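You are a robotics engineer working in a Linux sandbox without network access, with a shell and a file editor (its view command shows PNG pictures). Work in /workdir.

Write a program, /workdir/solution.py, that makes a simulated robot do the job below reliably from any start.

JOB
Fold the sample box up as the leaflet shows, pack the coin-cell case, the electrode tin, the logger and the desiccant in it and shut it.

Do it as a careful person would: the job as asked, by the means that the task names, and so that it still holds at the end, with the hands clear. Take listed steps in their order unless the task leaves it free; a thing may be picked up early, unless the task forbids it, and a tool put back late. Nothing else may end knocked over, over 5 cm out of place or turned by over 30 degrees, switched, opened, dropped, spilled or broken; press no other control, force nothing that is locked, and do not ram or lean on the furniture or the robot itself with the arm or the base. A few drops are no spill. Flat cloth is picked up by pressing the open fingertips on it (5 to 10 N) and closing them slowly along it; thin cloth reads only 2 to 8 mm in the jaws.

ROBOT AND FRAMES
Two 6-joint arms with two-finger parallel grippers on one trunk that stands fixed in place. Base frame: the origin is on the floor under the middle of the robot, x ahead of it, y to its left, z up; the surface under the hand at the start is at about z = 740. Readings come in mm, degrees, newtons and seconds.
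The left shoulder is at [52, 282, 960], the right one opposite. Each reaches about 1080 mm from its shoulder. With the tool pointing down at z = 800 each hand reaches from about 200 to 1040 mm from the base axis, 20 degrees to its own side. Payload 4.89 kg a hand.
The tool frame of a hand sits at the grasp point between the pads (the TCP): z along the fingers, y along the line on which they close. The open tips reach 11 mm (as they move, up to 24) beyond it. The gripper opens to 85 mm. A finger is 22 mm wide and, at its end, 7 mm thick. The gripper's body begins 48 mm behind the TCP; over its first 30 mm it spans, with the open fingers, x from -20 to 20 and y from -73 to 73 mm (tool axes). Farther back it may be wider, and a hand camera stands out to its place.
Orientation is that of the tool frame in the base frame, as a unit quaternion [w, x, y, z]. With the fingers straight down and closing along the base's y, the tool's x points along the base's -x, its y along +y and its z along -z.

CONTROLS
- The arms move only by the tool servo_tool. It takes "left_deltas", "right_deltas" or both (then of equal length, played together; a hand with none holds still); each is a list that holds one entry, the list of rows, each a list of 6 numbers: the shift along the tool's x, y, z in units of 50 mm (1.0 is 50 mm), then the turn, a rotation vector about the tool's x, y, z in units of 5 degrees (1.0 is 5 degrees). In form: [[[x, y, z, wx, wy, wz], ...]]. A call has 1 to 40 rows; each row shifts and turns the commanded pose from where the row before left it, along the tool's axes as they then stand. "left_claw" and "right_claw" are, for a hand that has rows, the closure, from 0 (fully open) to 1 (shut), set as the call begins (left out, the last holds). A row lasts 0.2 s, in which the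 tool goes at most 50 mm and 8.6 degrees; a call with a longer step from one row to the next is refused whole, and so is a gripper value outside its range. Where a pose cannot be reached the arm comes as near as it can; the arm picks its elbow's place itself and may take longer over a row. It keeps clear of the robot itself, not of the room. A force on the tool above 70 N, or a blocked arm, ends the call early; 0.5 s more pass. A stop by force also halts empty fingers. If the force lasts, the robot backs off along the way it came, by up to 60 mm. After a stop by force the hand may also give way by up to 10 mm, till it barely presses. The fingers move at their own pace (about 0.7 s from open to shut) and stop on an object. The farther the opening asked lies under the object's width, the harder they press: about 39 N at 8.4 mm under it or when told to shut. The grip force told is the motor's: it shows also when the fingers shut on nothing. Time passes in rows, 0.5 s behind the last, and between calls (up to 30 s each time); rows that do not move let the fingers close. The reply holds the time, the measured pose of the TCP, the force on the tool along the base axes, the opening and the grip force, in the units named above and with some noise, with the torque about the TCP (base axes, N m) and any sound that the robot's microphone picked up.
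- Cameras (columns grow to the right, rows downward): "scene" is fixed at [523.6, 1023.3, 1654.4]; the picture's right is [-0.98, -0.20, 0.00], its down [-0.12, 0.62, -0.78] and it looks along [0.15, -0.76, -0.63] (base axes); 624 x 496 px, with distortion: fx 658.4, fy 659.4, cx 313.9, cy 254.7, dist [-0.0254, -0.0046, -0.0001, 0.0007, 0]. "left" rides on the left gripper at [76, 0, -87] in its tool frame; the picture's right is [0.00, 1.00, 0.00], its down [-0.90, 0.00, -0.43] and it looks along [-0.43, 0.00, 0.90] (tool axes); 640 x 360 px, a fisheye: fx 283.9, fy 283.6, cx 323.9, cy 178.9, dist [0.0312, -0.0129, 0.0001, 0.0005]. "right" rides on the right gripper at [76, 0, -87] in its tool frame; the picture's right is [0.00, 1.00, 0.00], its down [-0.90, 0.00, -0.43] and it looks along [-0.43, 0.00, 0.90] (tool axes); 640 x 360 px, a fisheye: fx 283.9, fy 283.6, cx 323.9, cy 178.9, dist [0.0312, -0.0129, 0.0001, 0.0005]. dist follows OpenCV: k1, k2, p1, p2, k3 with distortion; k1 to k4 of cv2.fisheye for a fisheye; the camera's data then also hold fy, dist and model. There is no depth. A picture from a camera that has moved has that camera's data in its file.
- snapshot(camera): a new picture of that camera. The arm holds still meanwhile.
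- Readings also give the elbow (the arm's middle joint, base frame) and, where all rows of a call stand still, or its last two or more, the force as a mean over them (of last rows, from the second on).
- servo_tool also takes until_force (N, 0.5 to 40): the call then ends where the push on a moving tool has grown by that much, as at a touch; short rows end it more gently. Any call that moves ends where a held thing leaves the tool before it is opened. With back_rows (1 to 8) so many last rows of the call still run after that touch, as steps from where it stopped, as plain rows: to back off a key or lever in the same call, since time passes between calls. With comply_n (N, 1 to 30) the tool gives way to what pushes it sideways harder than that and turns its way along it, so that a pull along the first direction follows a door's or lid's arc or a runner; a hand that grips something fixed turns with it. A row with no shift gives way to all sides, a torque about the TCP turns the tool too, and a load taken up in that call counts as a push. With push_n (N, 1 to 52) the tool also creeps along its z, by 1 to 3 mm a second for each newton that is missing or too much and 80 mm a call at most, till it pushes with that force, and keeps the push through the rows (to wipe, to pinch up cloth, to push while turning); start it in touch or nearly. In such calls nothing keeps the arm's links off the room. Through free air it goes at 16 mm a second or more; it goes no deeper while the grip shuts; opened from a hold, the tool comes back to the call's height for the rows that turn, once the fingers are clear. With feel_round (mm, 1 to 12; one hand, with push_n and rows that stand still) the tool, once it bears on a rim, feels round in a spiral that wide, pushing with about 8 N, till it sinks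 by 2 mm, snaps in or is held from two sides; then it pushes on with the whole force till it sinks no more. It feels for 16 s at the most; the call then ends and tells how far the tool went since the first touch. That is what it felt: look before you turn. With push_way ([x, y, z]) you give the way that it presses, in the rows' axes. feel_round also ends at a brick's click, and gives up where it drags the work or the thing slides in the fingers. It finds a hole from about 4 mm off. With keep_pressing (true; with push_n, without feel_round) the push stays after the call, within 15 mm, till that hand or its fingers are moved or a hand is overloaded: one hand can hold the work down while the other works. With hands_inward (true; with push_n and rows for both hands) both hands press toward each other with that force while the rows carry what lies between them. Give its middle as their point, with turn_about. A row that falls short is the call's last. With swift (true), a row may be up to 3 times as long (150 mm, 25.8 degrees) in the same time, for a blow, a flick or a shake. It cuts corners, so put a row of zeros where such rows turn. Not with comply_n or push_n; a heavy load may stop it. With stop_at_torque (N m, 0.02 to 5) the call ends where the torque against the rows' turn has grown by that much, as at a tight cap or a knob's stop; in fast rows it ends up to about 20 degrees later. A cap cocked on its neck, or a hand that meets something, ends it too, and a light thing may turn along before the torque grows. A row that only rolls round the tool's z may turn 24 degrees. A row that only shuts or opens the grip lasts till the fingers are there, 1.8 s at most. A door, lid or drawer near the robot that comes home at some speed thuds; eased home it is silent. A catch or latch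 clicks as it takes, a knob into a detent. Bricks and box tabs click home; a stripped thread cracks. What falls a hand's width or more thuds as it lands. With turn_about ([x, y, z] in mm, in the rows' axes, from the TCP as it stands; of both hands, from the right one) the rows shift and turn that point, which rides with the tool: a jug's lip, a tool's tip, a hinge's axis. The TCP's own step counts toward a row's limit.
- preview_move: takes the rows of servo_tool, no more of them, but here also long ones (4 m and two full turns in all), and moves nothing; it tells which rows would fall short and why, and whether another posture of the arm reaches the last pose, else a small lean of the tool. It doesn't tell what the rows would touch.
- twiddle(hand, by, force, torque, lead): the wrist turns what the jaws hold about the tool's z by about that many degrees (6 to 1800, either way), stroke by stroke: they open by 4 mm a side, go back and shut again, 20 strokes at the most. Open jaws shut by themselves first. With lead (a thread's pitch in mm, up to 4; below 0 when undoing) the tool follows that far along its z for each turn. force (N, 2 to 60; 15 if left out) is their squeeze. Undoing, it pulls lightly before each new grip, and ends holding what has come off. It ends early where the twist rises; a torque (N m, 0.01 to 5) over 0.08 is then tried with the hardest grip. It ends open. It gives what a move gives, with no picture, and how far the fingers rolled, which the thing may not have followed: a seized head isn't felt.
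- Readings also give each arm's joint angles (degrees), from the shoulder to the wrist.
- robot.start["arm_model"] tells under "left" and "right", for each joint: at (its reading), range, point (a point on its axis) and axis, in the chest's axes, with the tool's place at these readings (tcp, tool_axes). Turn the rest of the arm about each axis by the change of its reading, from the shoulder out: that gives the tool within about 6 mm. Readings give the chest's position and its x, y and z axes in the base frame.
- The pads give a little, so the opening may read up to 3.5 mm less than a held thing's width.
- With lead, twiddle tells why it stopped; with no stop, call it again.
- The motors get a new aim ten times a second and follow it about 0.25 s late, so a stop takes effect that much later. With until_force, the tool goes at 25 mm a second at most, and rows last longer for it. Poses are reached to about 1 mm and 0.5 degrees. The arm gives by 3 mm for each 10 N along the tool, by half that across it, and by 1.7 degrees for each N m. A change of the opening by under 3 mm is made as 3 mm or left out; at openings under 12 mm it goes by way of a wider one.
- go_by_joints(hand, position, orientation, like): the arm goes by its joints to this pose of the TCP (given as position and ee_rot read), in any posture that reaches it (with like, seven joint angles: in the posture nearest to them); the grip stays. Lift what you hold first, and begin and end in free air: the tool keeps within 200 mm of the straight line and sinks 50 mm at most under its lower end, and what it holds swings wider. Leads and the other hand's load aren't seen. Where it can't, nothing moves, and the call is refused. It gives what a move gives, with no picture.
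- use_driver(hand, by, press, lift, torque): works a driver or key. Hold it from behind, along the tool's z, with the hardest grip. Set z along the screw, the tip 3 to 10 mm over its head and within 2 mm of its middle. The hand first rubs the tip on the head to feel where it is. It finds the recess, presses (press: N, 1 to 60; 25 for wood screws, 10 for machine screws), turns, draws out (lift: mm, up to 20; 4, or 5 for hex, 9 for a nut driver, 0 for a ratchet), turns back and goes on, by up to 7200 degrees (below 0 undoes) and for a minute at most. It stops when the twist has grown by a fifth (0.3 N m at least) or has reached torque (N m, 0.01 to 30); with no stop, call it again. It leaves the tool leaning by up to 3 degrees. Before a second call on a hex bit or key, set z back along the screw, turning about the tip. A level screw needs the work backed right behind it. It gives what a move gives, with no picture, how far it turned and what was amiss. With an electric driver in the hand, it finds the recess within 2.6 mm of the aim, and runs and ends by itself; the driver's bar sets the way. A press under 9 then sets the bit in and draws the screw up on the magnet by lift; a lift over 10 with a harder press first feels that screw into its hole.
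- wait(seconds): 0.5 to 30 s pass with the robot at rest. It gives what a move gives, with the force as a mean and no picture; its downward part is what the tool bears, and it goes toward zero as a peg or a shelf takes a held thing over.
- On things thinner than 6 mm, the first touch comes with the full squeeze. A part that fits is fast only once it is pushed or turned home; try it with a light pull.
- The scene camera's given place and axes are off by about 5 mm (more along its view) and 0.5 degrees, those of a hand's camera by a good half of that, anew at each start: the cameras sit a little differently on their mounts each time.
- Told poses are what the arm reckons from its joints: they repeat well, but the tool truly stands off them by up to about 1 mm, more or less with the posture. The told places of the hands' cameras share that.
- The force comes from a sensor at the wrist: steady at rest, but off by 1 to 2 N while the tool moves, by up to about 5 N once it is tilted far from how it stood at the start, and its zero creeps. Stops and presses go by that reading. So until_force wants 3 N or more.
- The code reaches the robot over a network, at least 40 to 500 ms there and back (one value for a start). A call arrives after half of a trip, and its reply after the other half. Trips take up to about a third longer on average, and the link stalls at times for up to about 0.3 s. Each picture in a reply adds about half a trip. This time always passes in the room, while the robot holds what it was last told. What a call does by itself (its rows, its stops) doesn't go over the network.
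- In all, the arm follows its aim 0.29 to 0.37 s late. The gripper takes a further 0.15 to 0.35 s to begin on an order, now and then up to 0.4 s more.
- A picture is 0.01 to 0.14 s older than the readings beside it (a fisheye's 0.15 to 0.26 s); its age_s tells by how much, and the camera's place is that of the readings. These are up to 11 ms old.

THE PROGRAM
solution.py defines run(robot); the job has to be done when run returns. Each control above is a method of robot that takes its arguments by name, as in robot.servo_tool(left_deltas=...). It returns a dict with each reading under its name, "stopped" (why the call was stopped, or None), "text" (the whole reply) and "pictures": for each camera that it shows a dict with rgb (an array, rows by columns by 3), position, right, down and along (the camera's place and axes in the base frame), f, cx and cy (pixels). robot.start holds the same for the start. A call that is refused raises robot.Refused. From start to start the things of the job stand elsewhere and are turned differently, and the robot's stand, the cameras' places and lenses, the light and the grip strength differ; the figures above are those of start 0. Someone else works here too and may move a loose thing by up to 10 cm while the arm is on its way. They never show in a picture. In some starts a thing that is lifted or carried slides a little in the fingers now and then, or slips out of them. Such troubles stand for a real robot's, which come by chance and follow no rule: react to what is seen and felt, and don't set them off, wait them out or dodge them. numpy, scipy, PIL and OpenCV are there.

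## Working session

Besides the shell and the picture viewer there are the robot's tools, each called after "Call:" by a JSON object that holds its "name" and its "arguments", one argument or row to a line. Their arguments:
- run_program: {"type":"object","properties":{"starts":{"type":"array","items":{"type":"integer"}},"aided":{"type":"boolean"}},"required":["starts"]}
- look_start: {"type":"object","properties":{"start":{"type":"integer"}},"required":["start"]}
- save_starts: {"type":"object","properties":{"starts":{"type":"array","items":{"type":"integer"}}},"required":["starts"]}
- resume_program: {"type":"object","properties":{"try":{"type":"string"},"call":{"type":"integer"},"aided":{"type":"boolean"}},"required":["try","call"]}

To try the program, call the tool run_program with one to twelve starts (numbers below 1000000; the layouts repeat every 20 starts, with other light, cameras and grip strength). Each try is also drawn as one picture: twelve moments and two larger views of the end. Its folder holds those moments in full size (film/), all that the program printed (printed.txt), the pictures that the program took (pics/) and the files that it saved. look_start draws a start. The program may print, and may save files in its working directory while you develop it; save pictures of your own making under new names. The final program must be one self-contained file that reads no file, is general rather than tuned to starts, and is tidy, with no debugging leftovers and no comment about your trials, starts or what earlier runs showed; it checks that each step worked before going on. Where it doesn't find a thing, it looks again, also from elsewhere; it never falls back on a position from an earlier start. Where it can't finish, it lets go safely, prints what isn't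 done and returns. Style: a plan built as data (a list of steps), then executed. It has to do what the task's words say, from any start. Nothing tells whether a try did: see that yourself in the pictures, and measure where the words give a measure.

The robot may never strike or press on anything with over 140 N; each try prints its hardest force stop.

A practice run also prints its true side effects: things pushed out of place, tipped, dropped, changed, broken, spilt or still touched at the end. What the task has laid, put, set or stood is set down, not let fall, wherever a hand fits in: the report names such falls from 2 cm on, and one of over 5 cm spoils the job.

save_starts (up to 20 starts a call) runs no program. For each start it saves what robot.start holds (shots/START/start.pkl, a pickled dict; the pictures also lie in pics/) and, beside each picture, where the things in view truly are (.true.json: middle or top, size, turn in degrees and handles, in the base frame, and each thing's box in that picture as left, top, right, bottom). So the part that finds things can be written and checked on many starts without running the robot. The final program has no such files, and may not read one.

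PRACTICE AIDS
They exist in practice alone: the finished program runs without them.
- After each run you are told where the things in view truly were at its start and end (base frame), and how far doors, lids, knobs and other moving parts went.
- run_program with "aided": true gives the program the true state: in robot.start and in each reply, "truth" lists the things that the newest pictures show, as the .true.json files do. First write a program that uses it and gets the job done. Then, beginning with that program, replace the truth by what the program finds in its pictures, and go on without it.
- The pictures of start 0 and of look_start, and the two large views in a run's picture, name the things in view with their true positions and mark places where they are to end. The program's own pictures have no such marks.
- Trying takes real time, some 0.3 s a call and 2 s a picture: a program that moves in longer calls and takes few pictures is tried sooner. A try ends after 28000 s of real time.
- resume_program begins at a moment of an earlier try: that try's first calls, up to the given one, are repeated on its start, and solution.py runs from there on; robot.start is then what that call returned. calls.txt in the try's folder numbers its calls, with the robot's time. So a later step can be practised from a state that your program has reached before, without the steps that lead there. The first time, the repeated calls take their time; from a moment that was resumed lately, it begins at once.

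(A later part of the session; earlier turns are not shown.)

```bash
cd /workdir; ls; ls src dev | head -100; wc -l src/*; cat dev/build.sh; cat dev/aid.py
```

```text
dev
final.py
pics
runs
shots
solution.py
src
start0
dev:
L.py
aid.py
build.sh
cam.py
geo.py
items.json
lib0.py
lib1.py
log.txt
mock.py
mockjob.py
poses.py
pr.sh
runmock.py
s1.py
steps.py
steps2.py
steps3.py
t1.py
t10.py
t11.py
t12.py
t13.py
t14.py
t15.py
t2.py
t3.py
t4.py
t5.py
t6.py
t7.py
t8.py
t9.py
trueposes.json
v1.py
v2.py
v3.py
v4.py
v5.py
v6.py
v7.py
v8.py
v9.py
vt.py

src:
a_base.py
b_vision.py
c_arms.py
d_job.py
e_folds.py
f_plan.py
  122 src/a_base.py
  355 src/b_vision.py
  130 src/c_arms.py
  304 src/d_job.py
  254 src/e_folds.py
   81 src/f_plan.py
 1246 total
cd /workdir/src; cat a_base.py b_vision.py c_arms.py d_job.py e_folds.py f_plan.py > ../final.py; cp ../final.py ../solution.py
[ "$1" = final ] || { for f in aid.py "$@"; do cat ../dev/$f >> ../solution.py; done; }
cd ..; python3 -m pyflakes final.py 2>/dev/null; python3 -c "import runpy; runpy.run_path('final.py')"; wc -l final.py


# ---- development logging
np.set_printoptions(suppress=True,precision=1,linewidth=250)
_log=open('log.txt','w',buffering=1)
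def L(*a): print(*a,file=_log)
SH={'right side':'RS','left side':'LS','right front ear':'RFE','left front ear':'LFE','right back ear':'RBE','left back ear':'LBE','front wall':'FW','wall top':'WT','inner wall':'IW','back wall':'BW','lid':'LID','lid flap':'FL','right lid wing':'RW','left lid wing':'LW'}
_T={}; _J=[None]; _N=[0]
def _mine(n,m):
    n=n.replace('lid wing','wing').replace('lid flap','flap')
    return n.replace('right','far' if m>0 else 'near').replace('left','near' if m>0 else 'far')
def _sh(n): return ''.join(w[0] for w in n.split()).upper() if ' ' in n else n
class _R:
    def __init__(s,r): s.r=r; s.start=r.start; s.Refused=r.Refused; s.note(r.start)
    def note(s,o):
        s.fresh={}
        for t in o.get('truth',[]): _T[t['name']]=t; s.fresh[t['name']]=t
        return o
    def snapshot(s,**k): _N[0]+=1; return s.note(s.r.snapshot(**k))
    def wait(s,**k): _N[0]+=1; return s.note(s.r.wait(**k))
    def servo_tool(s,**k):
        _N[0]+=1; o=s.note(s.r.servo_tool(**k))
        ex=[l for l in o['text'].split('\n') if not l.startswith(('time','left_','right_','chest','left joints','right joints','stopped','stops so'))]
        if o['stopped'] or ex: L('   !',_N[0],(o['stopped'] or '')[:110],*ex)
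        return o
def _truth(job,T=None):
    o=''
    for n,t in (T or _T).items():
        if 'now' in t and abs(t['now'])>0.6: o+='%s=%.0f '%(_sh(_mine(n[11:],job.box.mirror)),t['now'])
    t=_T.get('sample box')
    if t: o='box%s y%.0f '%(job.box.local(t['centre'])[:2],wrap(t['yaw']-job.box.pose[2]))+o
    return o
_mb=Arms.move_both
def _move_both(s,ways,gaps=(),**k):
    import sys
    f=sys._getframe(1)
    if f.f_code.co_name=='move': f=f.f_back
    try: return _mb(s,ways,gaps,**k)
    finally:
        if f.f_code.co_name not in ('see_from','lift_hands'):
            o='   m%d %s:%d'%(_N[0],f.f_code.co_name,f.f_lineno)
            for h in ways: o+=' |%s %s e%s F%s g%.0f'%(h[0],s.tip(h),s.tip(h)-s.aim(h).tip,s.force(h),s.gap(h))
            L(o,_truth(_J[0],s.robot.fresh) if _J[0].box and _T else '')
Arms.move_both=_move_both
_fb=follow_box; _S=[0]
def follow_box(v,b,c=()):
    r=_fb(v,b,c); _S[0]=r[1]; return r
_look=Job.look
def look(job,focus):
    ex=list(job.expected)
    try: _look(job,focus)
    finally:
        tr={_mine(n[11:],job.box.mirror):t['now'] for n,t in _T.items() if 'now' in t}
        L('  look %d t%.0f %s q%.2f'%(_N[0],job.arms.state['time'],job.box.pose,_S[0]),' '.join('%s=%.0f/%.0f'%(_sh(c),job.angle(c),tr.get(c,-99)) for c in ex),'| true',_truth(job))
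        o=' '.join('%s%s'%(t.name[:3],p[:2]-_T[t.name]['centre'][:2]) for t,p in job.places.items() if t.name in _T and np.abs(p[:2]-_T[t.name]['centre'][:2]).max()>4)
        o+=' '.join(' no-'+t.name[:3] for t in THINGS if t not in job.places)
        if o: L('     things off',o)
        import pickle; pickle.dump((job.box,job.mounts,job.references,{t.name:p for t,p in job.places.items()}).__getitem__(slice(1,4))+(job.box.pose,job.box.angles,ex),open('state%03d.pkl'%_N[0],'wb'))
Job.look=look
_conf=Job.confirm
def confirm(job,h):
    try: _conf(job,h)
    finally: L('   confirm %d q%.2f'%(_N[0],_S[0]))
Job.confirm=confirm
_att=attempt
def attempt(job,name,action,*a):
    _J[0]=job
    if action is work: L('STEP',name,_N[0])
    def act(*a):
        try: action(*a)
        except Exception as e: L('  TROUBLE',_N[0],repr(e)[:160]); raise
    return _att(job,name,act,*a)
_run=run
def run(robot):
    _run(_R(robot)); L('END',_J[0].arms.state['time'])
```

```bash
cd /workdir; cat src/a_base.py src/b_vision.py
```

```text
"""Folds the sample box as its leaflet shows, packs the four things and shuts the lid.

All work is laid out in the box's frame: the origin lies on the bench under the middle of the base, Y points to the
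lid, X away from the robot and Z up. The hand at the lid's end is the back hand, the other one the front hand.
Lengths are in mm, angles in degrees, forces in N.
"""
from collections import namedtuple

import cv2
import numpy as np
from scipy.ndimage import distance_transform_edt, label, map_coordinates
from scipy.optimize import least_squares
from scipy.spatial import ConvexHull
from scipy.spatial.transform import Rotation

BENCH_Z = 740.0
CARD = 2.8
TIP = 23.8
EX, EY, EZ = np.eye(3)
HANDS = ("left", "right")


class Trouble(Exception):
    """A step did not go as it should."""


def sin(a):
    return np.sin(np.radians(a))


def cos(a):
    return np.cos(np.radians(a))


def vec(*v):
    return np.array(v, float)


def turn(axis, angle):
    return Rotation.from_rotvec(np.radians(angle) * np.asarray(axis, float)).as_matrix()


def turn_between(a, b):
    return np.degrees(Rotation.from_matrix(a.T @ b).as_rotvec())


def wrap(angle, period=360):
    return (angle + period / 2) % period - period / 2


def tips_drawn_back(gap):
    """How much less far the open fingertips reach than the shut ones."""
    return TIP - np.interp(gap, (15, 30, 42, 55, 70, 85), (TIP, 23.2, 22, 20, 16.3, 11))


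# ---------------------------------------------------------------- the box

Panel = namedtuple("Panel", "parent pivot axis outline")


def rectangle(x0, x1, y0, y1):
    return [(x0, y0), (x1, y0), (x1, y1), (x0, y1)]


def cutting_pattern():
    """The panels of the blank, each with its crease and its outline as it lies flat."""
    panels = {
        "base": Panel(None, (0, 0), EX, rectangle(-84, 84, -89, 89)),
        "front wall": Panel("base", (0, -89), -EX, rectangle(-84, 84, -140, -89)),
        "wall top": Panel("front wall", (0, -140), -EX, rectangle(-81, 81, -146.7, -140)),
        "inner wall": Panel("wall top", (0, -146.7), -EX, [(-81, -146.7), (81, -146.7), (78.3, -196), (-78.3, -196)]),
        "back wall": Panel("base", (0, 89), EX, rectangle(-84, 84, 89, 140.3)),
        "lid": Panel("back wall", (0, 140.3), EX, rectangle(-79.6, 79.6, 140.3, 308.2)),
        "flap": Panel("lid", (0, 308.2), EX, [(-74, 308.2), (74, 308.2), (63, 351), (-63, 351)]),
    }
    ear = [(86, 85.8), (133, 85.8), (133, 125), (122.3, 146), (86, 146)]
    wing = [(79.6, 145), (90, 149.5), (101, 159), (112, 174.5), (122, 193.5), (122, 284.7), (79.6, 302)]
    for side, s in SIDES.items():
        panels[f"{side} side"] = Panel("base", (84 * s, 0), -EY * s, rectangle(84 * s, 135 * s, -85.8, 85.8))
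        panels[f"{side} wing"] = Panel("lid", (79.6 * s, 0), -EY * s, [(x * s, y) for x, y in wing])
        panels[f"{side} tab"] = Panel("inner wall", (0, -196), -EX, rectangle(28 * s, 64 * s, -199, -196))
        for end, e in ENDS.items():
            outline = [(x * s, y * e) for x, y in ear]
            panels[f"{side} {end} ear"] = Panel(f"{side} side", (0, 85.8 * e), EX * e, outline)
    return panels


SIDES = {"far": 1, "near": -1}
ENDS = {"back": 1, "front": -1}
PANELS = cutting_pattern()


class Box:
    """Where the box stands on the bench and how far each crease is folded."""

    def __init__(self, x, y, yaw, angles=None, mirror=None):
        self.pose = vec(x, y, yaw)
        self.angles = dict(angles or dict.fromkeys(PANELS, 0.0))
        self.mirror = mirror or (1 if cos(yaw) > 0 else -1)
        self.origin = vec(x, y, BENCH_Z)
        self.axes = turn(EZ, yaw) * [self.mirror, 1, 1]

    def changed(self, pose=None, angles=()):
        return Box(*(self.pose if pose is None else pose), {**self.angles, **dict(angles)}, self.mirror)

    def world(self, points):
        return self.origin + np.asarray(points, float) @ self.axes.T

    def local(self, points):
        return (np.asarray(points, float) - self.origin) @ self.axes

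    def frames(self):
        """For each panel, the axes and the shift that take it from the flat pattern into the base frame."""
        frames = {None: (self.axes, self.origin + EZ * CARD / 2)}
        for name, panel in PANELS.items():
            axes, shift = frames[panel.parent]
            fold, pivot = turn(panel.axis, self.angles[name]), vec(*panel.pivot, 0)
            frames[name] = (axes @ fold, shift + axes @ (pivot - fold @ pivot))
        return frames


BENCH_FRAME = Box(0, 0, 0)


# ---------------------------------------------------------------- seeing

# Warmth is log(red / blue) above the bench's: it tells the surfaces apart whatever the shading.
BENCH, WHITE, BROWN = 0.0, 0.25, 0.7


def opened(mask):
    return cv2.morphologyEx(mask.astype(np.uint8), cv2.MORPH_OPEN, np.ones((3, 3))) > 0


def grown(mask):
    return cv2.dilate(mask.astype(np.uint8), np.ones((3, 3)), borderValue=1) > 0


class View:
    """A hand camera's picture, as colour measures that are NaN where the bench is hidden by something dark."""

    def __init__(self, hand, picture, gap, references):
        self.hand, self.picture = hand, picture
        self.mount(np.zeros(6))
        red, green, blue = np.log(cv2.GaussianBlur(picture["rgb"].astype(np.float32), (0, 0), 0.6) + 4).T
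        measures = np.stack([red - blue, green - (red + blue) / 2, (red + green + blue) / 3]).transpose(0, 2, 1)
        clear = ~self.fingers(gap)
        if hand not in references:
            references[hand] = self.bench_colour(measures[:, clear & (measures[2] > 3.9)])
        measures -= references[hand][:, None, None]
        glaring = picture["rgb"].max(2) > 240
        measures[0, glaring] = np.maximum(measures[0, glaring], WHITE)
        dark = (measures[2] < -0.85) & (np.abs(measures[0] - WHITE) < 0.4) & (measures[1] < 0.2)
        measures[:, ~clear | grown(opened(dark))] = np.nan
        self.warmth, self.green, self.light = measures

    @staticmethod
    def bench_colour(pixels):
        """The bench is the coolest colour that covers a good part of the picture."""
        counts, edges = np.histogram(pixels[0], 60, (-0.9, 0.6))
        counts = np.convolve(counts, np.ones(3), "same")
        first = np.argmax(counts > 0.35 * counts.max())
        peak = edges[first + counts[first:first + 5].argmax()]
        return np.median(pixels[:, np.abs(pixels[0] - peak) < 0.07], axis=1)

    def mount(self, error):
        """Corrects the camera's told place by a shift and a turn in its own axes."""
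        told = np.array([self.picture[k] for k in ("right", "down", "along")], float).T
        told = Rotation.from_matrix(told).as_matrix()
        self.place = self.picture["position"] + told @ error[:3]
        self.axes = told @ Rotation.from_rotvec(np.radians(error[3:])).as_matrix()

    def fingers(self, gap):
        """The pixels covered by this hand's own fingers."""
        mask = np.zeros(self.picture["rgb"].shape[:2], np.uint8)
        tip = TIP - tips_drawn_back(gap)
        right, down, along = EY, vec(-0.903, 0, -0.43), vec(-0.43, 0, 0.903)
        for s in (1, -1):
            levels = [(tip + 1, 12, gap / 2 - 1, gap / 2 + 9), (tip - 36, 13, gap / 2 - 1, gap / 2 + 20),
                      (tip - 43, 20, gap / 2 - 1, gap / 2 + 28), (-62, 20, 5, 68)]
            for pair in zip(levels, levels[1:]):
                corners = np.array([(x, s * y, z) for z, half, *ys in pair for y in ys for x in (-half, half)])
                seen = (corners - (76, 0, -87)) @ np.array([right, down, along]).T
                cv2.fillConvexPoly(mask, cv2.convexHull(self.lens(seen).astype(np.int32)), 1)
        return mask > 0

    def spread(self, angle):
        return angle * np.polyval([*self.picture["dist"][::-1], 1], angle ** 2)

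    def lens(self, seen):
        p = self.picture
        radius = np.hypot(seen[..., 0], seen[..., 1]) + 1e-9
        scale = self.spread(np.minimum(np.arctan2(radius, seen[..., 2]), 1.5)) / radius
        return seen[..., :2] * scale[..., None] * (p["f"], p["fy"]) + (p["cx"], p["cy"])

    def project(self, points):
        return self.lens((points - self.place) @ self.axes)

    def rays(self, pixels):
        p = self.picture
        flat = (pixels - vec(p["cx"], p["cy"])) / (p["f"], p["fy"])
        radius = np.linalg.norm(flat, axis=-1, keepdims=True) + 1e-9
        angles = np.linspace(0, 1.5, 600)
        angle = np.interp(radius, self.spread(angles), angles)
        return np.concatenate([flat / radius * np.sin(angle), np.cos(angle)], -1) @ self.axes.T

    def on_plane(self, pixels, height):
        rays = self.rays(pixels)
        return (self.place + rays * (BENCH_Z + height - self.place[2]) / rays[..., 2:])[..., :2]

    def read(self, pixels, image=None, order=1):
        image = self.warmth if image is None else image.astype(np.float32)
        return map_coordinates(image, [pixels[..., 1], pixels[..., 0]], order=order, cval=np.nan)


class Slab:
    """A panel as a solid: its bounding planes with their colours, and marks along the rims of both faces."""

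    def __init__(self, name):
        corners = np.array([(*c, 0) for c in PANELS[name].outline], float)
        creases = [p for n, p in PANELS.items() if p.parent and name in (n, p.parent)]
        planes, marks = [(*EZ, CARD / 2, BROWN), (*-EZ, CARD / 2, WHITE)], []
        for a, b in zip(corners, np.roll(corners, -1, 0)):
            length = np.linalg.norm(b - a)
            way = (b - a) / length
            out = np.cross(way, EZ) * np.sign(np.cross(way, EZ) @ (a - corners.mean(0)))
            creased = any(np.abs(np.cross([a, b] - vec(*p.pivot, 0), p.axis)).max() < 0.1 for p in creases)
            planes.append((*out, out @ a, WHITE if creased else BROWN))
            marks += [(*(a + way * u + EZ * z), *way) for u in np.arange(3, length - 2, 5) for z in (CARD / 2, -CARD / 2)]
        planes, marks = np.array(planes), np.array(marks)
        self.normals, self.offsets, self.colours = planes[:, :3], planes[:, 3], planes[:, 4]
        self.marks, self.ways = marks[:, :3], marks[:, 3:]
        self.middle = corners.mean(0)
        self.radius = np.linalg.norm(corners - self.middle, axis=1).max() + CARD


SLABS = {name: Slab(name) for name in PANELS}


def render(view, box, rays):
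    """The warmth and the distance that the box's model shows along these rays."""
    colour, depth = np.full(len(rays), BENCH), np.full(len(rays), np.inf)
    frames = box.frames()
    for name, slab in SLABS.items():
        axes, shift = frames[name]
        eye = (view.place - shift) @ axes
        sight = axes @ (slab.middle - eye)
        near = np.nonzero(sight @ sight - (rays @ sight) ** 2 < slab.radius ** 2)[0]
        slope = rays[near] @ (axes @ slab.normals.T) + 1e-12
        reach = (slab.offsets - slab.normals @ eye) / slope
        entry = np.where(slope < 0, reach, 0)
        hit = (entry.max(1) < np.where(slope > 0, reach, np.inf).min(1)) & (entry.max(1) < depth[near])
        depth[near[hit]], colour[near[hit]] = entry[hit].max(1), slab.colours[entry[hit].argmax(1)]
    return colour, depth


class Edges:
    """The model's colour edges that a view shows, each matched with the nearest such edge in the picture."""

    def __init__(self, view, box, reach):
        frames = box.frames()
        self.view = view
        self.owner = np.concatenate([np.full(len(s.marks), i) for i, s in enumerate(SLABS.values())])
        self.marks = np.concatenate([s.marks for s in SLABS.values()])
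        points = self.points(frames)
        pixels = view.project(points)
        along = view.project(points + np.concatenate([s.ways @ frames[n][0].T for n, s in SLABS.items()])) - pixels
        across = along[:, ::-1] * (1, -1) / (np.linalg.norm(along, axis=1, keepdims=True) + 1e-9)
        probes = pixels[:, None] + across[:, None] * vec(-2.5, -0.2, 0.2, 2.5)[:, None]
        colour, depth = (a.reshape(-1, 4) for a in render(view, box, view.rays(probes).reshape(-1, 3)))
        keep = (colour[:, 0] == colour[:, 1]) & (colour[:, 1] != colour[:, 2]) & (colour[:, 2] == colour[:, 3])
        keep &= np.abs(depth[:, 1:3].min(1) - np.linalg.norm(points - view.place, axis=1)) < 3
        keep &= np.isfinite(view.read(probes)).all(1)
        pixels, across, before, after = pixels[keep], across[keep], colour[keep, :1], colour[keep, 3:]

        steps = np.arange(-reach - 3, reach + 4)
        rise = (view.read(pixels[:, None] + across[:, None] * steps[:, None]) - before) / (after - before)
        windows = np.lib.stride_tricks.sliding_window_view(np.nan_to_num(rise, nan=9), 7, axis=1)
        misfit = np.abs(windows - (0, 0, 0.15, 0.5, 0.85, 1, 1)).mean(2)
        best = (misfit + 0.01 * np.abs(steps[3:-3])).argmin(1)
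        window = windows[np.arange(len(best)), best]
        low, high = window[:, :2].mean(1), window[:, 5:].mean(1)
        found = (misfit[np.arange(len(best)), best] < 0.35) & (high - low > 0.4)
        offset = steps[3:-3][best] + 1.5 - (window[:, 2:5].sum(1) - 3 * low) / np.maximum(high - low, 0.4)

        self.expected = int(keep.sum())
        self.owner, self.marks, self.across = self.owner[keep][found], self.marks[keep][found], across[found]
        self.targets = (pixels + across * offset[:, None])[found]

    def points(self, frames):
        axes, shifts = (np.array([frames[name][i] for name in SLABS])[self.owner] for i in (0, 1))
        return np.einsum("nij,nj->ni", axes, self.marks) + shifts

    def errors(self, frames):
        return ((self.view.project(self.points(frames)) - self.targets) * self.across).sum(1)


def fit_box(views, box, creases=(), mounts=None, reaches=(10, 5, 3)):
    """Fits the box's place, these creases and, if given, the cameras' mounts to the edges in the views.

    Gives the box and the share of its edges that were found where they belong.
    """
    start = np.r_[box.pose, [box.angles[c] for c in creases], np.zeros(12 if mounts else 0)]
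    slack = np.r_[30, 30, 10, [15] * len(creases), [1.5, 1.5, 1.5, 0.15, 0.15, 0.15] * (2 if mounts else 0)]

    def model(values):
        if mounts:
            mounts.update(zip(HANDS, values[-12:].reshape(2, 6)))
            for view in views:
                view.mount(mounts[view.hand])
        return box.changed(values[:3], zip(creases, values[3:]))

    def errors(values, soft):
        frames = model(values).frames()
        raw = np.concatenate([e.errors(frames) for e in edges])
        return np.r_[np.sign(raw) * soft * np.sqrt(np.log1p((raw / soft) ** 2)), (values - start) / slack]

    values = start
    for reach in reaches:
        edges = [Edges(view, model(values), reach) for view in views]
        values = least_squares(errors, values, args=(reach / 5,), x_scale=slack, max_nfev=12, ftol=1e-4).x
    frames = model(values).frames()
    close = sum((np.abs(e.errors(frames)) < 1.5).sum() for e in edges)
    return model(values), close / max(40, sum(e.expected for e in edges))


def pixel_grid(view, stride):
    rows, columns = np.nonzero(np.isfinite(view.warmth[::stride, ::stride]))
    return np.c_[columns, rows] * stride, view.warmth[rows * stride, columns * stride]


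def mismatch(seen, drawn):
    return np.minimum(np.abs(seen - drawn), 0.25)


def best_match(views, boxes):
    """Of several states of the box, the one whose colours match the views best."""
    costs = np.zeros(len(boxes))
    for view in views:
        pixels, seen = pixel_grid(view, 3)
        rays = view.rays(pixels)
        costs += [mismatch(seen, render(view, box, rays)[0]).sum() for box in boxes]
    return boxes[int(costs.argmin())]


def search_box(views, box, span, turns):
    """Tries the box at all places within the span and at these turns, for the best match of its colours."""
    samples = []
    for view in views:
        rays = view.rays(pixel_grid(view, 6)[0])
        colour, depth = render(view, box, rays)
        hit = np.nonzero(np.isfinite(depth))[0]
        hit = hit[::len(hit) // 250 + 1]
        samples.append((box.local(view.place + rays[hit] * depth[hit, None]), colour[hit]))
    for step, angles in ((span / 10, turns), (span / 40, np.arange(-4, 4.1, 1))):
        offsets = np.arange(-10, 11) * step
        shifts = np.array([(x, y, 0) for x in offsets for y in offsets])
        gains = np.zeros((len(angles), len(shifts)))
        for i, angle in enumerate(angles):
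            for view, (points, colour) in zip(views, samples):
                placed = box.changed(box.pose + EZ * angle).world(points) + shifts[:, None]
                seen = view.read(view.project(placed), order=0)
                gains[i] += np.nansum(0.17 - mismatch(seen, colour), axis=1)
        i, j = np.unravel_index(gains.argmax(), gains.shape)
        box = box.changed(box.pose + shifts[j] + EZ * angles[i])
    return box


def follow_box(views, box, creases=()):
    """Fits the box where it was, and looks for it round about if it doesn't fit well there."""
    fitted, share = fit_box(views, box, creases)
    if share < 0.8:
        moved, its_share = fit_box(views, search_box(views, box, 120, np.arange(-40, 41, 8)), creases)
        if its_share > share + 0.1:
            return moved, its_share
    return fitted, share


def read_creases(views, box, expected):
    """Measures the creases that were meant to go to the expected angles."""
    pose = follow_box(views, box.changed(angles=expected))[0].pose
    stages = [{c: box.angles[c] + k * (a - box.angles[c]) for c, a in expected.items()} for k in (1, 0.75, 0.5, 0.25, 0)]
    box = best_match(views, [box.changed(pose, stage) for stage in stages])
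    for crease in expected:
        angles = [box.angles[crease], *range(-50 if "ear" in crease else 0, 121, 10)]
        box = best_match(views, [box.changed(angles={crease: a}) for a in angles])
    return follow_box(views, box, list(expected))


class Thing:
    """One of the things to be packed, with its size, the test for its colour and its place in the box."""

    def __init__(self, name, size, coloured, slot):
        self.name, self.size, self.coloured, self.slot = name, vec(*size), coloured, vec(*slot)
        self.round = size[0] == size[1]
        rim = np.array([(cos(a), sin(a)) for a in range(0, 360, 15)])
        if self.round:  # The tin's wall mirrors the bench, so only its top shows.
            self.solid = np.array([(x / 2, y / 2, 1) for x, y in rim]) * size
        else:
            self.solid = np.array([(x / 2, y / 2, z) for x, y in rim / np.abs(rim).max(1)[:, None] for z in (0, 1)]) * size
        self.radius = np.linalg.norm(self.solid[:, :2], axis=1).max()

    def points(self, pose):
        return self.solid @ turn(EZ, pose[2]).T + (pose[0], pose[1], BENCH_Z)

    def sightings(self, view):
        """The poses (x, y, yaw) at which a blob has this thing's colour and outline, each with its likely error."""
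        mask = cv2.morphologyEx(self.coloured(view).astype(np.uint8), cv2.MORPH_CLOSE, np.ones((3, 3)))
        hidden = grown(np.isnan(view.warmth))
        ways = np.array([(cos(a), sin(a)) for a in range(0, 360, 15)]).T
        for contour in cv2.findContours(mask, cv2.RETR_LIST, cv2.CHAIN_APPROX_NONE)[0]:
            pixels = contour[:, 0]
            if len(pixels) < 40 or cv2.contourArea(contour, True) > 0 or hidden[pixels[:, 1], pixels[:, 0]].mean() > 0.1:
                continue
            middle, extent, _ = cv2.minAreaRect(view.on_plane(pixels, self.size[2] * 0.75).astype(np.float32))
            within_reach = 250 < middle[0] < 1100 and abs(middle[1]) < 700
            if not (within_reach and 0.8 < max(extent) / self.size[0] < 1.6 and 0.8 < min(extent) / self.size[1] < 1.9):
                continue
            reach = (pixels @ ways).max(0) + 0.5
            fits = [least_squares(lambda pose: (view.project(self.points(pose)) @ ways).max(0) - reach,
                                  (*middle, yaw), diff_step=1e-4, max_nfev=20) for yaw in (30, 90, 150)]
            fit = min(fits, key=lambda f: f.cost)
            sight = vec(*fit.x[:2], BENCH_Z) - view.place
            grain = sight @ sight / -sight[2] / view.picture["f"]
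            if fit.fun.std() < 0.5 + 1 / grain and abs(fit.fun.mean()) < 1 + 1.5 / grain:
                yield fit.x, grain * (1 + fit.fun.std())


THINGS = CASE, TIN, LOGGER, DESICCANT = (
    Thing("coin-cell case", (75, 51, 17), lambda v: v.warmth < -0.3, (-30.5, 30)),
    Thing("electrode tin", (53, 53, 18), lambda v: opened((np.abs(v.warmth - 0.29) < 0.16) & (v.green < 0.1)), (41.5, 30)),
    Thing("logger", (66, 34, 16), lambda v: v.green > 0.2, (-30, -30)),
    Thing("desiccant", (50, 36, 17), lambda v: (v.warmth > 0.3) & (v.green < 0.1 * v.warmth - 0.075), (38, -30)),
)


class Area:
    """A convex area round these points of a box's frame."""

    def __init__(self, points):
        self.sides = ConvexHull(np.asarray(points, float)[:, :2]).equations

    def distance(self, box, points):
        """How far points of the base frame lie outside it."""
        return (box.local(points)[..., :2] @ self.sides[:, :2].T + self.sides[:, 2]).max(-1)


BLANK_CORNERS = [corner for panel in PANELS.values() for corner in panel.outline]
BLANK = Area(BLANK_CORNERS)


class Bench:
    """How far each point lies from the bench's rim and from all that stands on it, but for the job's own things."""

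    CELL = 4
    GRID = np.stack(np.mgrid[200:1200:CELL, -800:800:CELL, BENCH_Z:BENCH_Z + 1], -1)[:, :, 0]

    def __init__(self, views, box, places):
        seen = votes = 0
        for view in views:
            pixels = view.project(self.GRID)
            warmth, green, light = (view.read(pixels, image) for image in (view.warmth, view.green, view.light))
            seen = seen + np.isfinite(warmth)
            votes = votes + ((np.abs(warmth) < 0.12) & (np.abs(green) < 0.08) & (light > -0.6))
        bare = opened(votes > 0.35 * seen)
        ours = BLANK.distance(box, self.GRID) < 8
        for thing, place in places.items():
            ours |= np.linalg.norm(self.GRID[..., :2] - place[:2], axis=-1) < thing.radius + 36
        parts = label(bare | ours)[0]
        bare &= parts == np.bincount(parts[bare]).argmax()
        free = (bare | ours) & (Area(self.GRID[bare]).distance(BENCH_FRAME, self.GRID) <= 0.1)
        free = ~opened(~free)
        self.map = self.CELL * (distance_transform_edt(free) - distance_transform_edt(~free))

    def room(self, points):
        cells = (np.asarray(points)[..., :2] - self.GRID[0, 0, :2]) / self.CELL
        return map_coordinates(self.map, np.moveaxis(cells, -1, 0), order=1, cval=-100)
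```

```bash
cd /workdir; cat src/c_arms.py src/d_job.py
```

```text
# ---------------------------------------------------------------- moving

# The tip is the middle of the shut fingertips; step is the longest shift in one row on the way there.
Pose = namedtuple("Pose", "tip axes step", defaults=(None, 45))


def at(x, y, z, axes=None, step=45):
    return Pose(vec(x, y, z), axes, step)


def slowly(pose, step):
    return pose._replace(step=step)


def tool(camera=180, lean=0, toward=0):
    """Fingers down with the camera at this bearing, then leaned with the wrist toward the other bearing."""
    return turn((-sin(toward), cos(toward), 0), lean) @ turn(EZ, camera - 180) @ np.diag([-1.0, 1, -1])


class Arms:
    """Moves the hands through poses that are given in the frame of a box."""

    STIFFNESS = 2.7

    def __init__(self, robot):
        self.robot, self.state = robot, robot.start
        self.frame = BENCH_FRAME
        self.aims = {hand: self.measured(hand) for hand in HANDS}
        self.pinned = {}

    def measured(self, hand):
        w, *xyz = self.state[f"{hand}_ee_rot"]
        return vec(*self.state[f"{hand}_position"]), Rotation.from_quat([*xyz, w]).as_matrix()

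    def world(self, pose, frame=None):
        frame = frame or self.frame
        axes = frame.axes @ pose.axes * [1, frame.mirror, 1]
        return frame.world(pose.tip) - axes[:, 2] * TIP, axes

    def local(self, place, axes):
        return Pose(self.frame.local(place + axes[:, 2] * TIP), self.frame.axes.T @ axes * [1, self.frame.mirror, 1])

    def taken_from(self, frame, pose):
        return slowly(self.local(*self.world(pose, frame)), pose.step)

    def tip(self, hand):
        return self.local(*self.measured(hand)).tip

    def aim(self, hand):
        return self.local(*self.aims[hand])

    def force(self, hand):
        return self.frame.axes.T @ self.state[f"{hand}_contact_force"]

    def gap(self, hand):
        return self.state[f"{hand}_finger_gap"]

    def above(self, hand, height, step=45):
        x, y, z = self.aim(hand).tip
        return at(x, y, max(z, height), step=step)

    def stay(self, hand, rows):
        return [self.aim(hand)] * rows

    def unloaded(self, hand):
        """The measured pose, less what the arm gives under its load."""
        place, axes = self.measured(hand)
        force = vec(*self.state[f"{hand}_contact_force"])
        return place - force / self.STIFFNESS * (np.linalg.norm(force) > 6), axes

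    def settle(self, hand):
        """Counts the hand's next moves from where it is measured to be."""
        self.aims[hand] = self.unloaded(hand)

    def pin(self, hand, pose):
        """Keeps the hand aimed at this pose while the other one works."""
        self.pinned[hand] = self.world(pose)

    def path(self, hand, way, swing):
        poses, last = [], self.aim(hand)
        for pose in way:
            spin = np.zeros(3) if pose.axes is None else turn_between(last.axes, pose.axes)
            shift = pose.tip - last.tip
            rows = int(np.ceil(max(np.linalg.norm(shift) / pose.step, np.linalg.norm(spin) / swing, 0.5) - 1e-6))
            poses += [Pose(last.tip + shift * k / rows, last.axes @ turn(spin, k / rows)) for k in range(1, rows + 1)]
            last = poses[-1]
        return poses

    def rows(self, hand, poses, count):
        rows = []
        for place, axes in map(self.world, poses):
            before, held = self.aims[hand]
            rows.append([*map(float, held.T @ (place - before) / 50), *map(float, turn_between(held, axes) / 5)])
            self.aims[hand] = (place, axes)
        return [rows + [[0.0] * 6] * (count - len(rows))]

    def move(self, hand, way, gap=None, **options):
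        return self.move_both({hand: way}, {} if gap is None else {hand: gap}, **options)

    def move_both(self, ways, gaps=(), swing=8.5, carrying=False, touch=None):
        """Plays the ways together. Tells whether they were ended by a touch of the force asked for."""
        self.pinned = {hand: aim for hand, aim in self.pinned.items() if hand not in ways}
        paths = {hand: self.path(hand, way, swing) for hand, way in ways.items()}
        options = {f"{hand}_claw": float(np.clip(1 - gap / 85, 0, 1)) for hand, gap in dict(gaps).items()}
        if touch:
            options["until_force"] = touch
        while paths:
            for hand, aim in self.pinned.items():
                if np.linalg.norm(aim[0] - self.aims[hand][0]) > 0.1:
                    paths[hand] = self.path(hand, [self.local(*aim)], swing)
            done = min(40, max(map(len, paths.values())))
            deltas = {f"{hand}_deltas": self.rows(hand, path[:done], done) for hand, path in paths.items()}
            self.state = self.robot.servo_tool(**deltas, **options)
            stop = self.state["stopped"]
            if not stop and any(np.linalg.norm(self.unloaded(h)[0] - self.aims[h][0]) > 15 for h in paths):
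                stop = "a pose is out of reach"
            if stop:
                for hand in HANDS:
                    self.settle(hand)
                if "as much as was asked" in stop:
                    return True
                if carrying or "left the tool" not in stop:
                    raise Trouble(stop)
                done = int(stop.split("row ")[1].split()[0]) - 1
                paths = {hand: self.path(hand, path[done:] or path[-1:], 8.55) for hand, path in paths.items()}
            else:
                paths = {hand: path[done:] for hand, path in paths.items() if path[done:]}
        return False


# ---------------------------------------------------------------- keeping track

SURVEY = [(440, 230, 300, 180), (620, 200, 300, 90), (590, 390, 300, 180), (770, 330, 300, 180)]
SECOND_SURVEY = [(500, 480, 280, 180), (780, 480, 280, 180), (600, 160, 280, 180), (560, 300, 280, 100)]


class Job:
    """What is known of the bench, the box and the things, and the looks that keep it up to date."""

    def __init__(self, robot):
        self.robot, self.arms = robot, Arms(robot)
        self.references, self.mounts = {}, {hand: np.zeros(6) for hand in HANDS}
        self.box = self.bench = self.back = self.front = None
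        self.expected, self.places = {}, {}

    def adopt(self, box):
        self.box = self.arms.frame = box
        self.back, self.front = HANDS[::box.mirror]

    def angle(self, crease):
        return self.box.angles[crease]

    def over(self, x, y, z, bearing=180, step=45):
        """A pose with the fingers down over a point of the base frame."""
        return self.arms.taken_from(BENCH_FRAME, at(x, y, z, tool(bearing), step))

    def see(self, hand):
        view = View(hand, self.robot.snapshot(camera=hand)["pictures"][hand], self.arms.gap(hand), self.references)
        view.mount(self.mounts[hand])
        return view

    def lift_hands(self, height):
        arms = self.arms
        ways = {h: [arms.above(h, 15, step=12), arms.above(h, height)] for h in HANDS}
        arms.move_both(ways, {h: 20 for h in HANDS if arms.gap(h) < 12})

    def see_from(self, x, half_span, height, bearing=180, y=0.0):
        """Pictures from both hands, held to either side of a point."""
        self.lift_hands(min(height, 200 if self.box and self.angle("back wall") > 15 else 120))
        ways = {hand: [self.over(x, y + half_span * s, height, bearing * s)] * 3 for hand, s in zip(HANDS, (1, -1))}
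        self.arms.move_both(ways, dict.fromkeys(HANDS, 85))
        return [self.see(hand) for hand in HANDS]

    def spot_things(self, views):
        """Notes where the things are. Gives those that were seen."""
        seen = []
        for thing in THINGS:
            sightings = [s for view in views for s in thing.sightings(view) if s[1] < (6 if thing.round else 9)]
            if sightings:
                self.places[thing] = min(sightings, key=lambda s: s[1])[0]
                seen.append(thing)
        return seen

    def survey(self):
        """Finds the blank and the things, maps the bench and works out how the cameras sit on the hands."""
        views = []
        for stations in (SURVEY, SECOND_SURVEY):
            views += [view for station in stations for view in self.see_from(*station)]
            guesses = [search_box(views[2:], Box(640, 0, yaw), 240, np.arange(-88, 89, 8)) for yaw in (0, 180)]
            box = max((fit_box(views, guess) for guess in guesses), key=lambda fit: fit[1])[0]
            box, share = fit_box(views, Box(*box.pose), mounts=self.mounts)
            self.spot_things(views)
            if share > 0.6 and len(self.places) == len(THINGS):
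                break
        if share < 0.6:
            self.mounts = {hand: np.zeros(6) for hand in HANDS}
            raise Trouble("the blank is not in sight")
        self.adopt(box)
        self.bench = Bench(views, box, self.places)

    def look(self, focus):
        """Measures the box, the creases last worked on and the things, from either side of Y = focus."""
        x, y, _ = self.box.world((0, focus, 0))
        raised = max(self.angle("back wall"), self.expected.get("back wall", 0)) > 15
        self.lift_hands(220 if raised else 120)
        views = []
        for station in ((x - 25, 215, 260 if raised else 220), (x - 70, 170, 300)):
            views += self.see_from(*station, y=y)
            box, share = read_creases(views, self.box, self.expected) if self.expected else follow_box(views, self.box)
            if share > 0.5:
                break
        self.spot_things(views)
        if share < 0.35:
            raise Trouble("the box is not in sight")
        self.adopt(box)
        self.expected = {}

    def confirm(self, hand):
        """Makes sure, with this hand's camera, that the box is still where it was."""
        box, share = follow_box([self.see(hand)], self.box)
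        if share > 0.35 and (np.abs(box.pose - self.box.pose) > (8, 8, 3)).any():
            self.adopt(box)
            raise Trouble("the box has been moved")

    def packed(self, thing):
        return thing in self.places and (np.abs(self.box.local(thing.points(self.places[thing]))[:, :2]) < 80).all()


# ---------------------------------------------------------------- handling the things

GRIP_HEIGHT = 4


def hand_for(job, place):
    return HANDS[int(place[1] < job.box.pose[1])]


def travel_height(job, place):
    """How high the fingertips have to pass between this place and the middle of the box."""
    behind = job.box.local((*place[:2], BENCH_Z))[1] > 40
    return 190 if behind and job.angle("back wall") > 15 else 80


def find(job, thing):
    """Looks for a thing from all round the bench."""
    job.places.pop(thing, None)
    x, y, _ = job.box.pose
    for station in [(x, 300, 280, 180, y), (x, 130, 280, 180, y), *SURVEY, *SECOND_SURVEY]:
        if thing in job.spot_things(job.see_from(*station)):
            return
    raise Trouble(f"the {thing.name} is not in sight")


def grips(job, thing, any_way):
    """The ways to grip a thing, the roomiest first: room for the fingers, nearest neighbour, bearing and width."""
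    x, y, yaw = job.places[thing]
    others = {t: t.points(p)[:, :2] for t, p in job.places.items() if t is not thing}
    ways = [(yaw, thing.size[1])] + [(yaw + 90, thing.size[0])] * any_way
    found = []
    for bearing, width in [(b, thing.size[0]) for b in (180, 150, 210, 120, 240, 90)] if thing.round else ways:
        rooms = {None: 8}
        for other, points in others.items():
            local = np.abs((points - (x, y)) @ turn(EZ, bearing)[:2, :2])
            rooms[other] = (local - (11, width / 2 + 20)).max(1).min()
        nearest = min(rooms, key=rooms.get)
        found.append((rooms[nearest], nearest, 180 + wrap(bearing, 180), width))
    return sorted(found, key=lambda grip: -grip[0])


def hover(job, thing, any_way):
    """Brings a hand over a thing, as seen from close above. Gives the hand and its grip."""
    arms = job.arms
    for _ in range(4):
        if thing not in job.places:
            find(job, thing)
        x, y, _ = place = job.places[thing]
        hand, (_, _, bearing, width) = hand_for(job, place), grips(job, thing, any_way)[0]
        height = max(travel_height(job, place), 100)
        way = [arms.above(hand, height), job.over(x, y, height, bearing)] + [job.over(x, y, 100, bearing)] * 3
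        arms.move(hand, way, gap=85)
        if thing not in job.spot_things([job.see(hand)]):
            find(job, thing)
        elif np.linalg.norm(job.places[thing][:2] - (x, y)) < 20:
            return hand, grips(job, thing, any_way)[0]
    raise Trouble(f"the {thing.name} doesn't show from close by")


def set_down(job, hand, spot, floor):
    """Lowers what the hand holds till it stands, and lets go."""
    arms = job.arms
    x, y, _ = spot.tip
    arms.move(hand, [spot, at(x, y, floor + 26, step=25)], carrying=True)
    arms.settle(hand)
    arms.move(hand, [at(x, y, floor + GRIP_HEIGHT - 2, step=5)], touch=5)
    arms.move(hand, arms.stay(hand, 4) + [arms.above(hand, 40, step=15)] + [arms.above(hand, 110)] * 3, arms.gap(hand) + 7)


def carry(job, thing, hand, grip, height, destination, floor):
    """Picks up the thing under the hand and sets it down below the pose that destination(bearing) gives."""
    arms = job.arms
    _, _, bearing, width = grip
    x, y, _ = job.places[thing]
    arms.settle(hand)
    arms.move(hand, [job.over(x, y, 60, bearing)] + [job.over(x, y, 30, bearing, 15)] * 2, gap=min(width + 16, 85))
    if arms.move(hand, [job.over(x, y, GRIP_HEIGHT, bearing, 5)], touch=8):
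        raise Trouble(f"the fingers met something beside the {thing.name}")
    arms.move(hand, arms.stay(hand, 4), gap=width - 9)
    if abs(arms.gap(hand) - width + 1) > 5:
        arms.move(hand, arms.stay(hand, 3), gap=min(arms.gap(hand) + 16, 85))
        raise Trouble(f"the {thing.name} is not in the fingers")
    del job.places[thing]
    goal = destination(bearing)
    try:
        arms.move(hand, [arms.above(hand, 20, step=10), arms.above(hand, height, step=30),
                         at(*goal.tip[:2], height, goal.axes, 30)], carrying=True)
        set_down(job, hand, slowly(goal, 30), floor)
    except Trouble:
        if abs(arms.gap(hand) - width + 1) < 4:
            arms.move(hand, [arms.above(hand, height)])
            set_down(job, hand, job.over(x, y, height, bearing), 0)
        raise
    job.spot_things([job.see(hand)])


def set_aside(job, thing, areas):
    """Moves a thing to the nearest free spot that is well outside these areas."""
    hand, grip = hover(job, thing, any_way=True)
    place = job.places[thing]
    spots = Bench.GRID[::3, ::3].reshape(-1, 3)
    free = (job.bench.room(spots) > thing.radius + 30) & (np.abs(spots[:, 1]) < 580)
    free &= (np.linalg.norm(spots[:, :2], axis=1) < 950) & (spots[:, 1] * place[1] > 0)
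    for box, area in areas:
        free &= area.distance(box, spots) > thing.radius + 20
    for other, its_place in job.places.items():
        if other is not thing:
            free &= np.linalg.norm(spots[:, :2] - its_place[:2], axis=1) > thing.radius + other.radius + 30
    if not free.any():
        raise Trouble(f"there is no free spot for the {thing.name}")
    x, y, _ = min(spots[free], key=lambda spot: np.linalg.norm(spot[:2] - place[:2]))
    carry(job, thing, hand, grip, 30, lambda bearing: job.over(x, y, 30, bearing), 0)


def pack(job, thing):
    hand, grip = hover(job, thing, any_way=False)
    if job.packed(thing):
        return
    if grip[0] < 1 and not job.packed(grip[1]):
        set_aside(job, grip[1], [(job.box, WORK_AREA)])
        job.lift_hands(220)
        hand, grip = hover(job, thing, any_way=False)
    height = travel_height(job, job.places[thing])
    carry(job, thing, hand, grip, height, lambda _: at(*thing.slot, 80, tool()), CARD)


# ---------------------------------------------------------------- making room

FINGER_SPOTS = [(x * s, y, 0) for s in (1, -1) for x, y in
                ((166, -22), (166, 32), (152, 228), (152, 282), (148, 115), (148, -115), (26, 382), (26, -229))]
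WORK_AREA = Area(BLANK_CORNERS + [spot[:2] for spot in FINGER_SPOTS])


def in_the_way(job, areas):
    return [thing for thing, place in job.places.items()
            if any(area.distance(box, thing.points(place)).min() < 6 for box, area in areas)]


def clear_away(job, areas):
    """Sets aside the things within these areas. Tells whether there were any."""
    things = in_the_way(job, areas)
    for thing in things:
        set_aside(job, thing, areas + [(job.box, BLANK)])
    return bool(things)


def awkwardness(job, box):
    """The work goes best with the blank square to the robot, between the arms, and with bench under all fingers."""
    room = job.bench.room(box.world(FINGER_SPOTS)).min()
    askew, aside = abs(wrap(box.pose[2], 180)), abs(box.world((0, 76, 0))[1])
    return 3 * max(0, 14 - room) + 2 * max(0, askew - 3) + 0.3 * max(0, aside - 60)


def route(start, end, count):
    return [start.changed(start.pose + (end.pose - start.pose) * k / count) for k in range(1, count + 1)]


def swept(start, end):
    return [(box, BLANK) for box in route(start, end, 5)] + [(end, WORK_AREA)]


def best_place(job):
    """Where the box is to stand: where it is, unless another place is clearly better."""
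    box = job.box
    now = awkwardness(job, box)
    if now < 30:
        return box
    square = box.pose[2] - wrap(box.pose[2], 180)
    options = [box.changed((x, y, square + yaw))
               for x in range(440, 820, 8) for y in range(-200, 201, 20) for yaw in (-7, -3, 0, 3, 7)]
    costs = np.array([awkwardness(job, b) + 0.03 * np.abs(b.pose - box.pose).sum() for b in options])
    good = np.argsort(costs)[:250]
    best = options[min(good, key=lambda i: costs[i] + 15 * len(in_the_way(job, swept(box, options[i]))))]
    return best if awkwardness(job, best) < now - 20 else box


def slide_box(job, target):
    """Takes the box by a side that stands up and slides it over the bench."""
    arms, hand = job.arms, job.back
    side = max(SIDES, key=lambda side: job.angle(f"{side} side") > 60)
    handle = at(SIDES[side] * (84 + 30 * cos(job.angle(f"{side} side"))), 30, 30, tool(90), 20)
    arms.move(hand, [at(*handle.tip[:2], 100, handle.axes)], gap=34)
    job.confirm(job.front)
    arms.settle(hand)
    arms.move(hand, [handle])
    arms.move(hand, arms.stay(hand, 4), gap=0)
    rows = int(max(np.abs(target.pose - job.box.pose) / (10, 10, 2))) + 1
    try:
        arms.move(hand, [arms.taken_from(box, handle) for box in route(job.box, target, rows)])
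    finally:
        job.adopt(target)
    arms.move(hand, arms.stay(hand, 4) + [arms.above(hand, 100)], gap=30)


def make_room(job, focus):
    """Sees to it that the box stands well and that nothing lies where the fingers go."""
    for _ in range(3):
        target = best_place(job)
        if clear_away(job, swept(job.box, target) if target is not job.box else [(target, WORK_AREA)]):
            job.look(focus)
        if target is job.box:
            return
        slide_box(job, target)
        job.look(focus)
```

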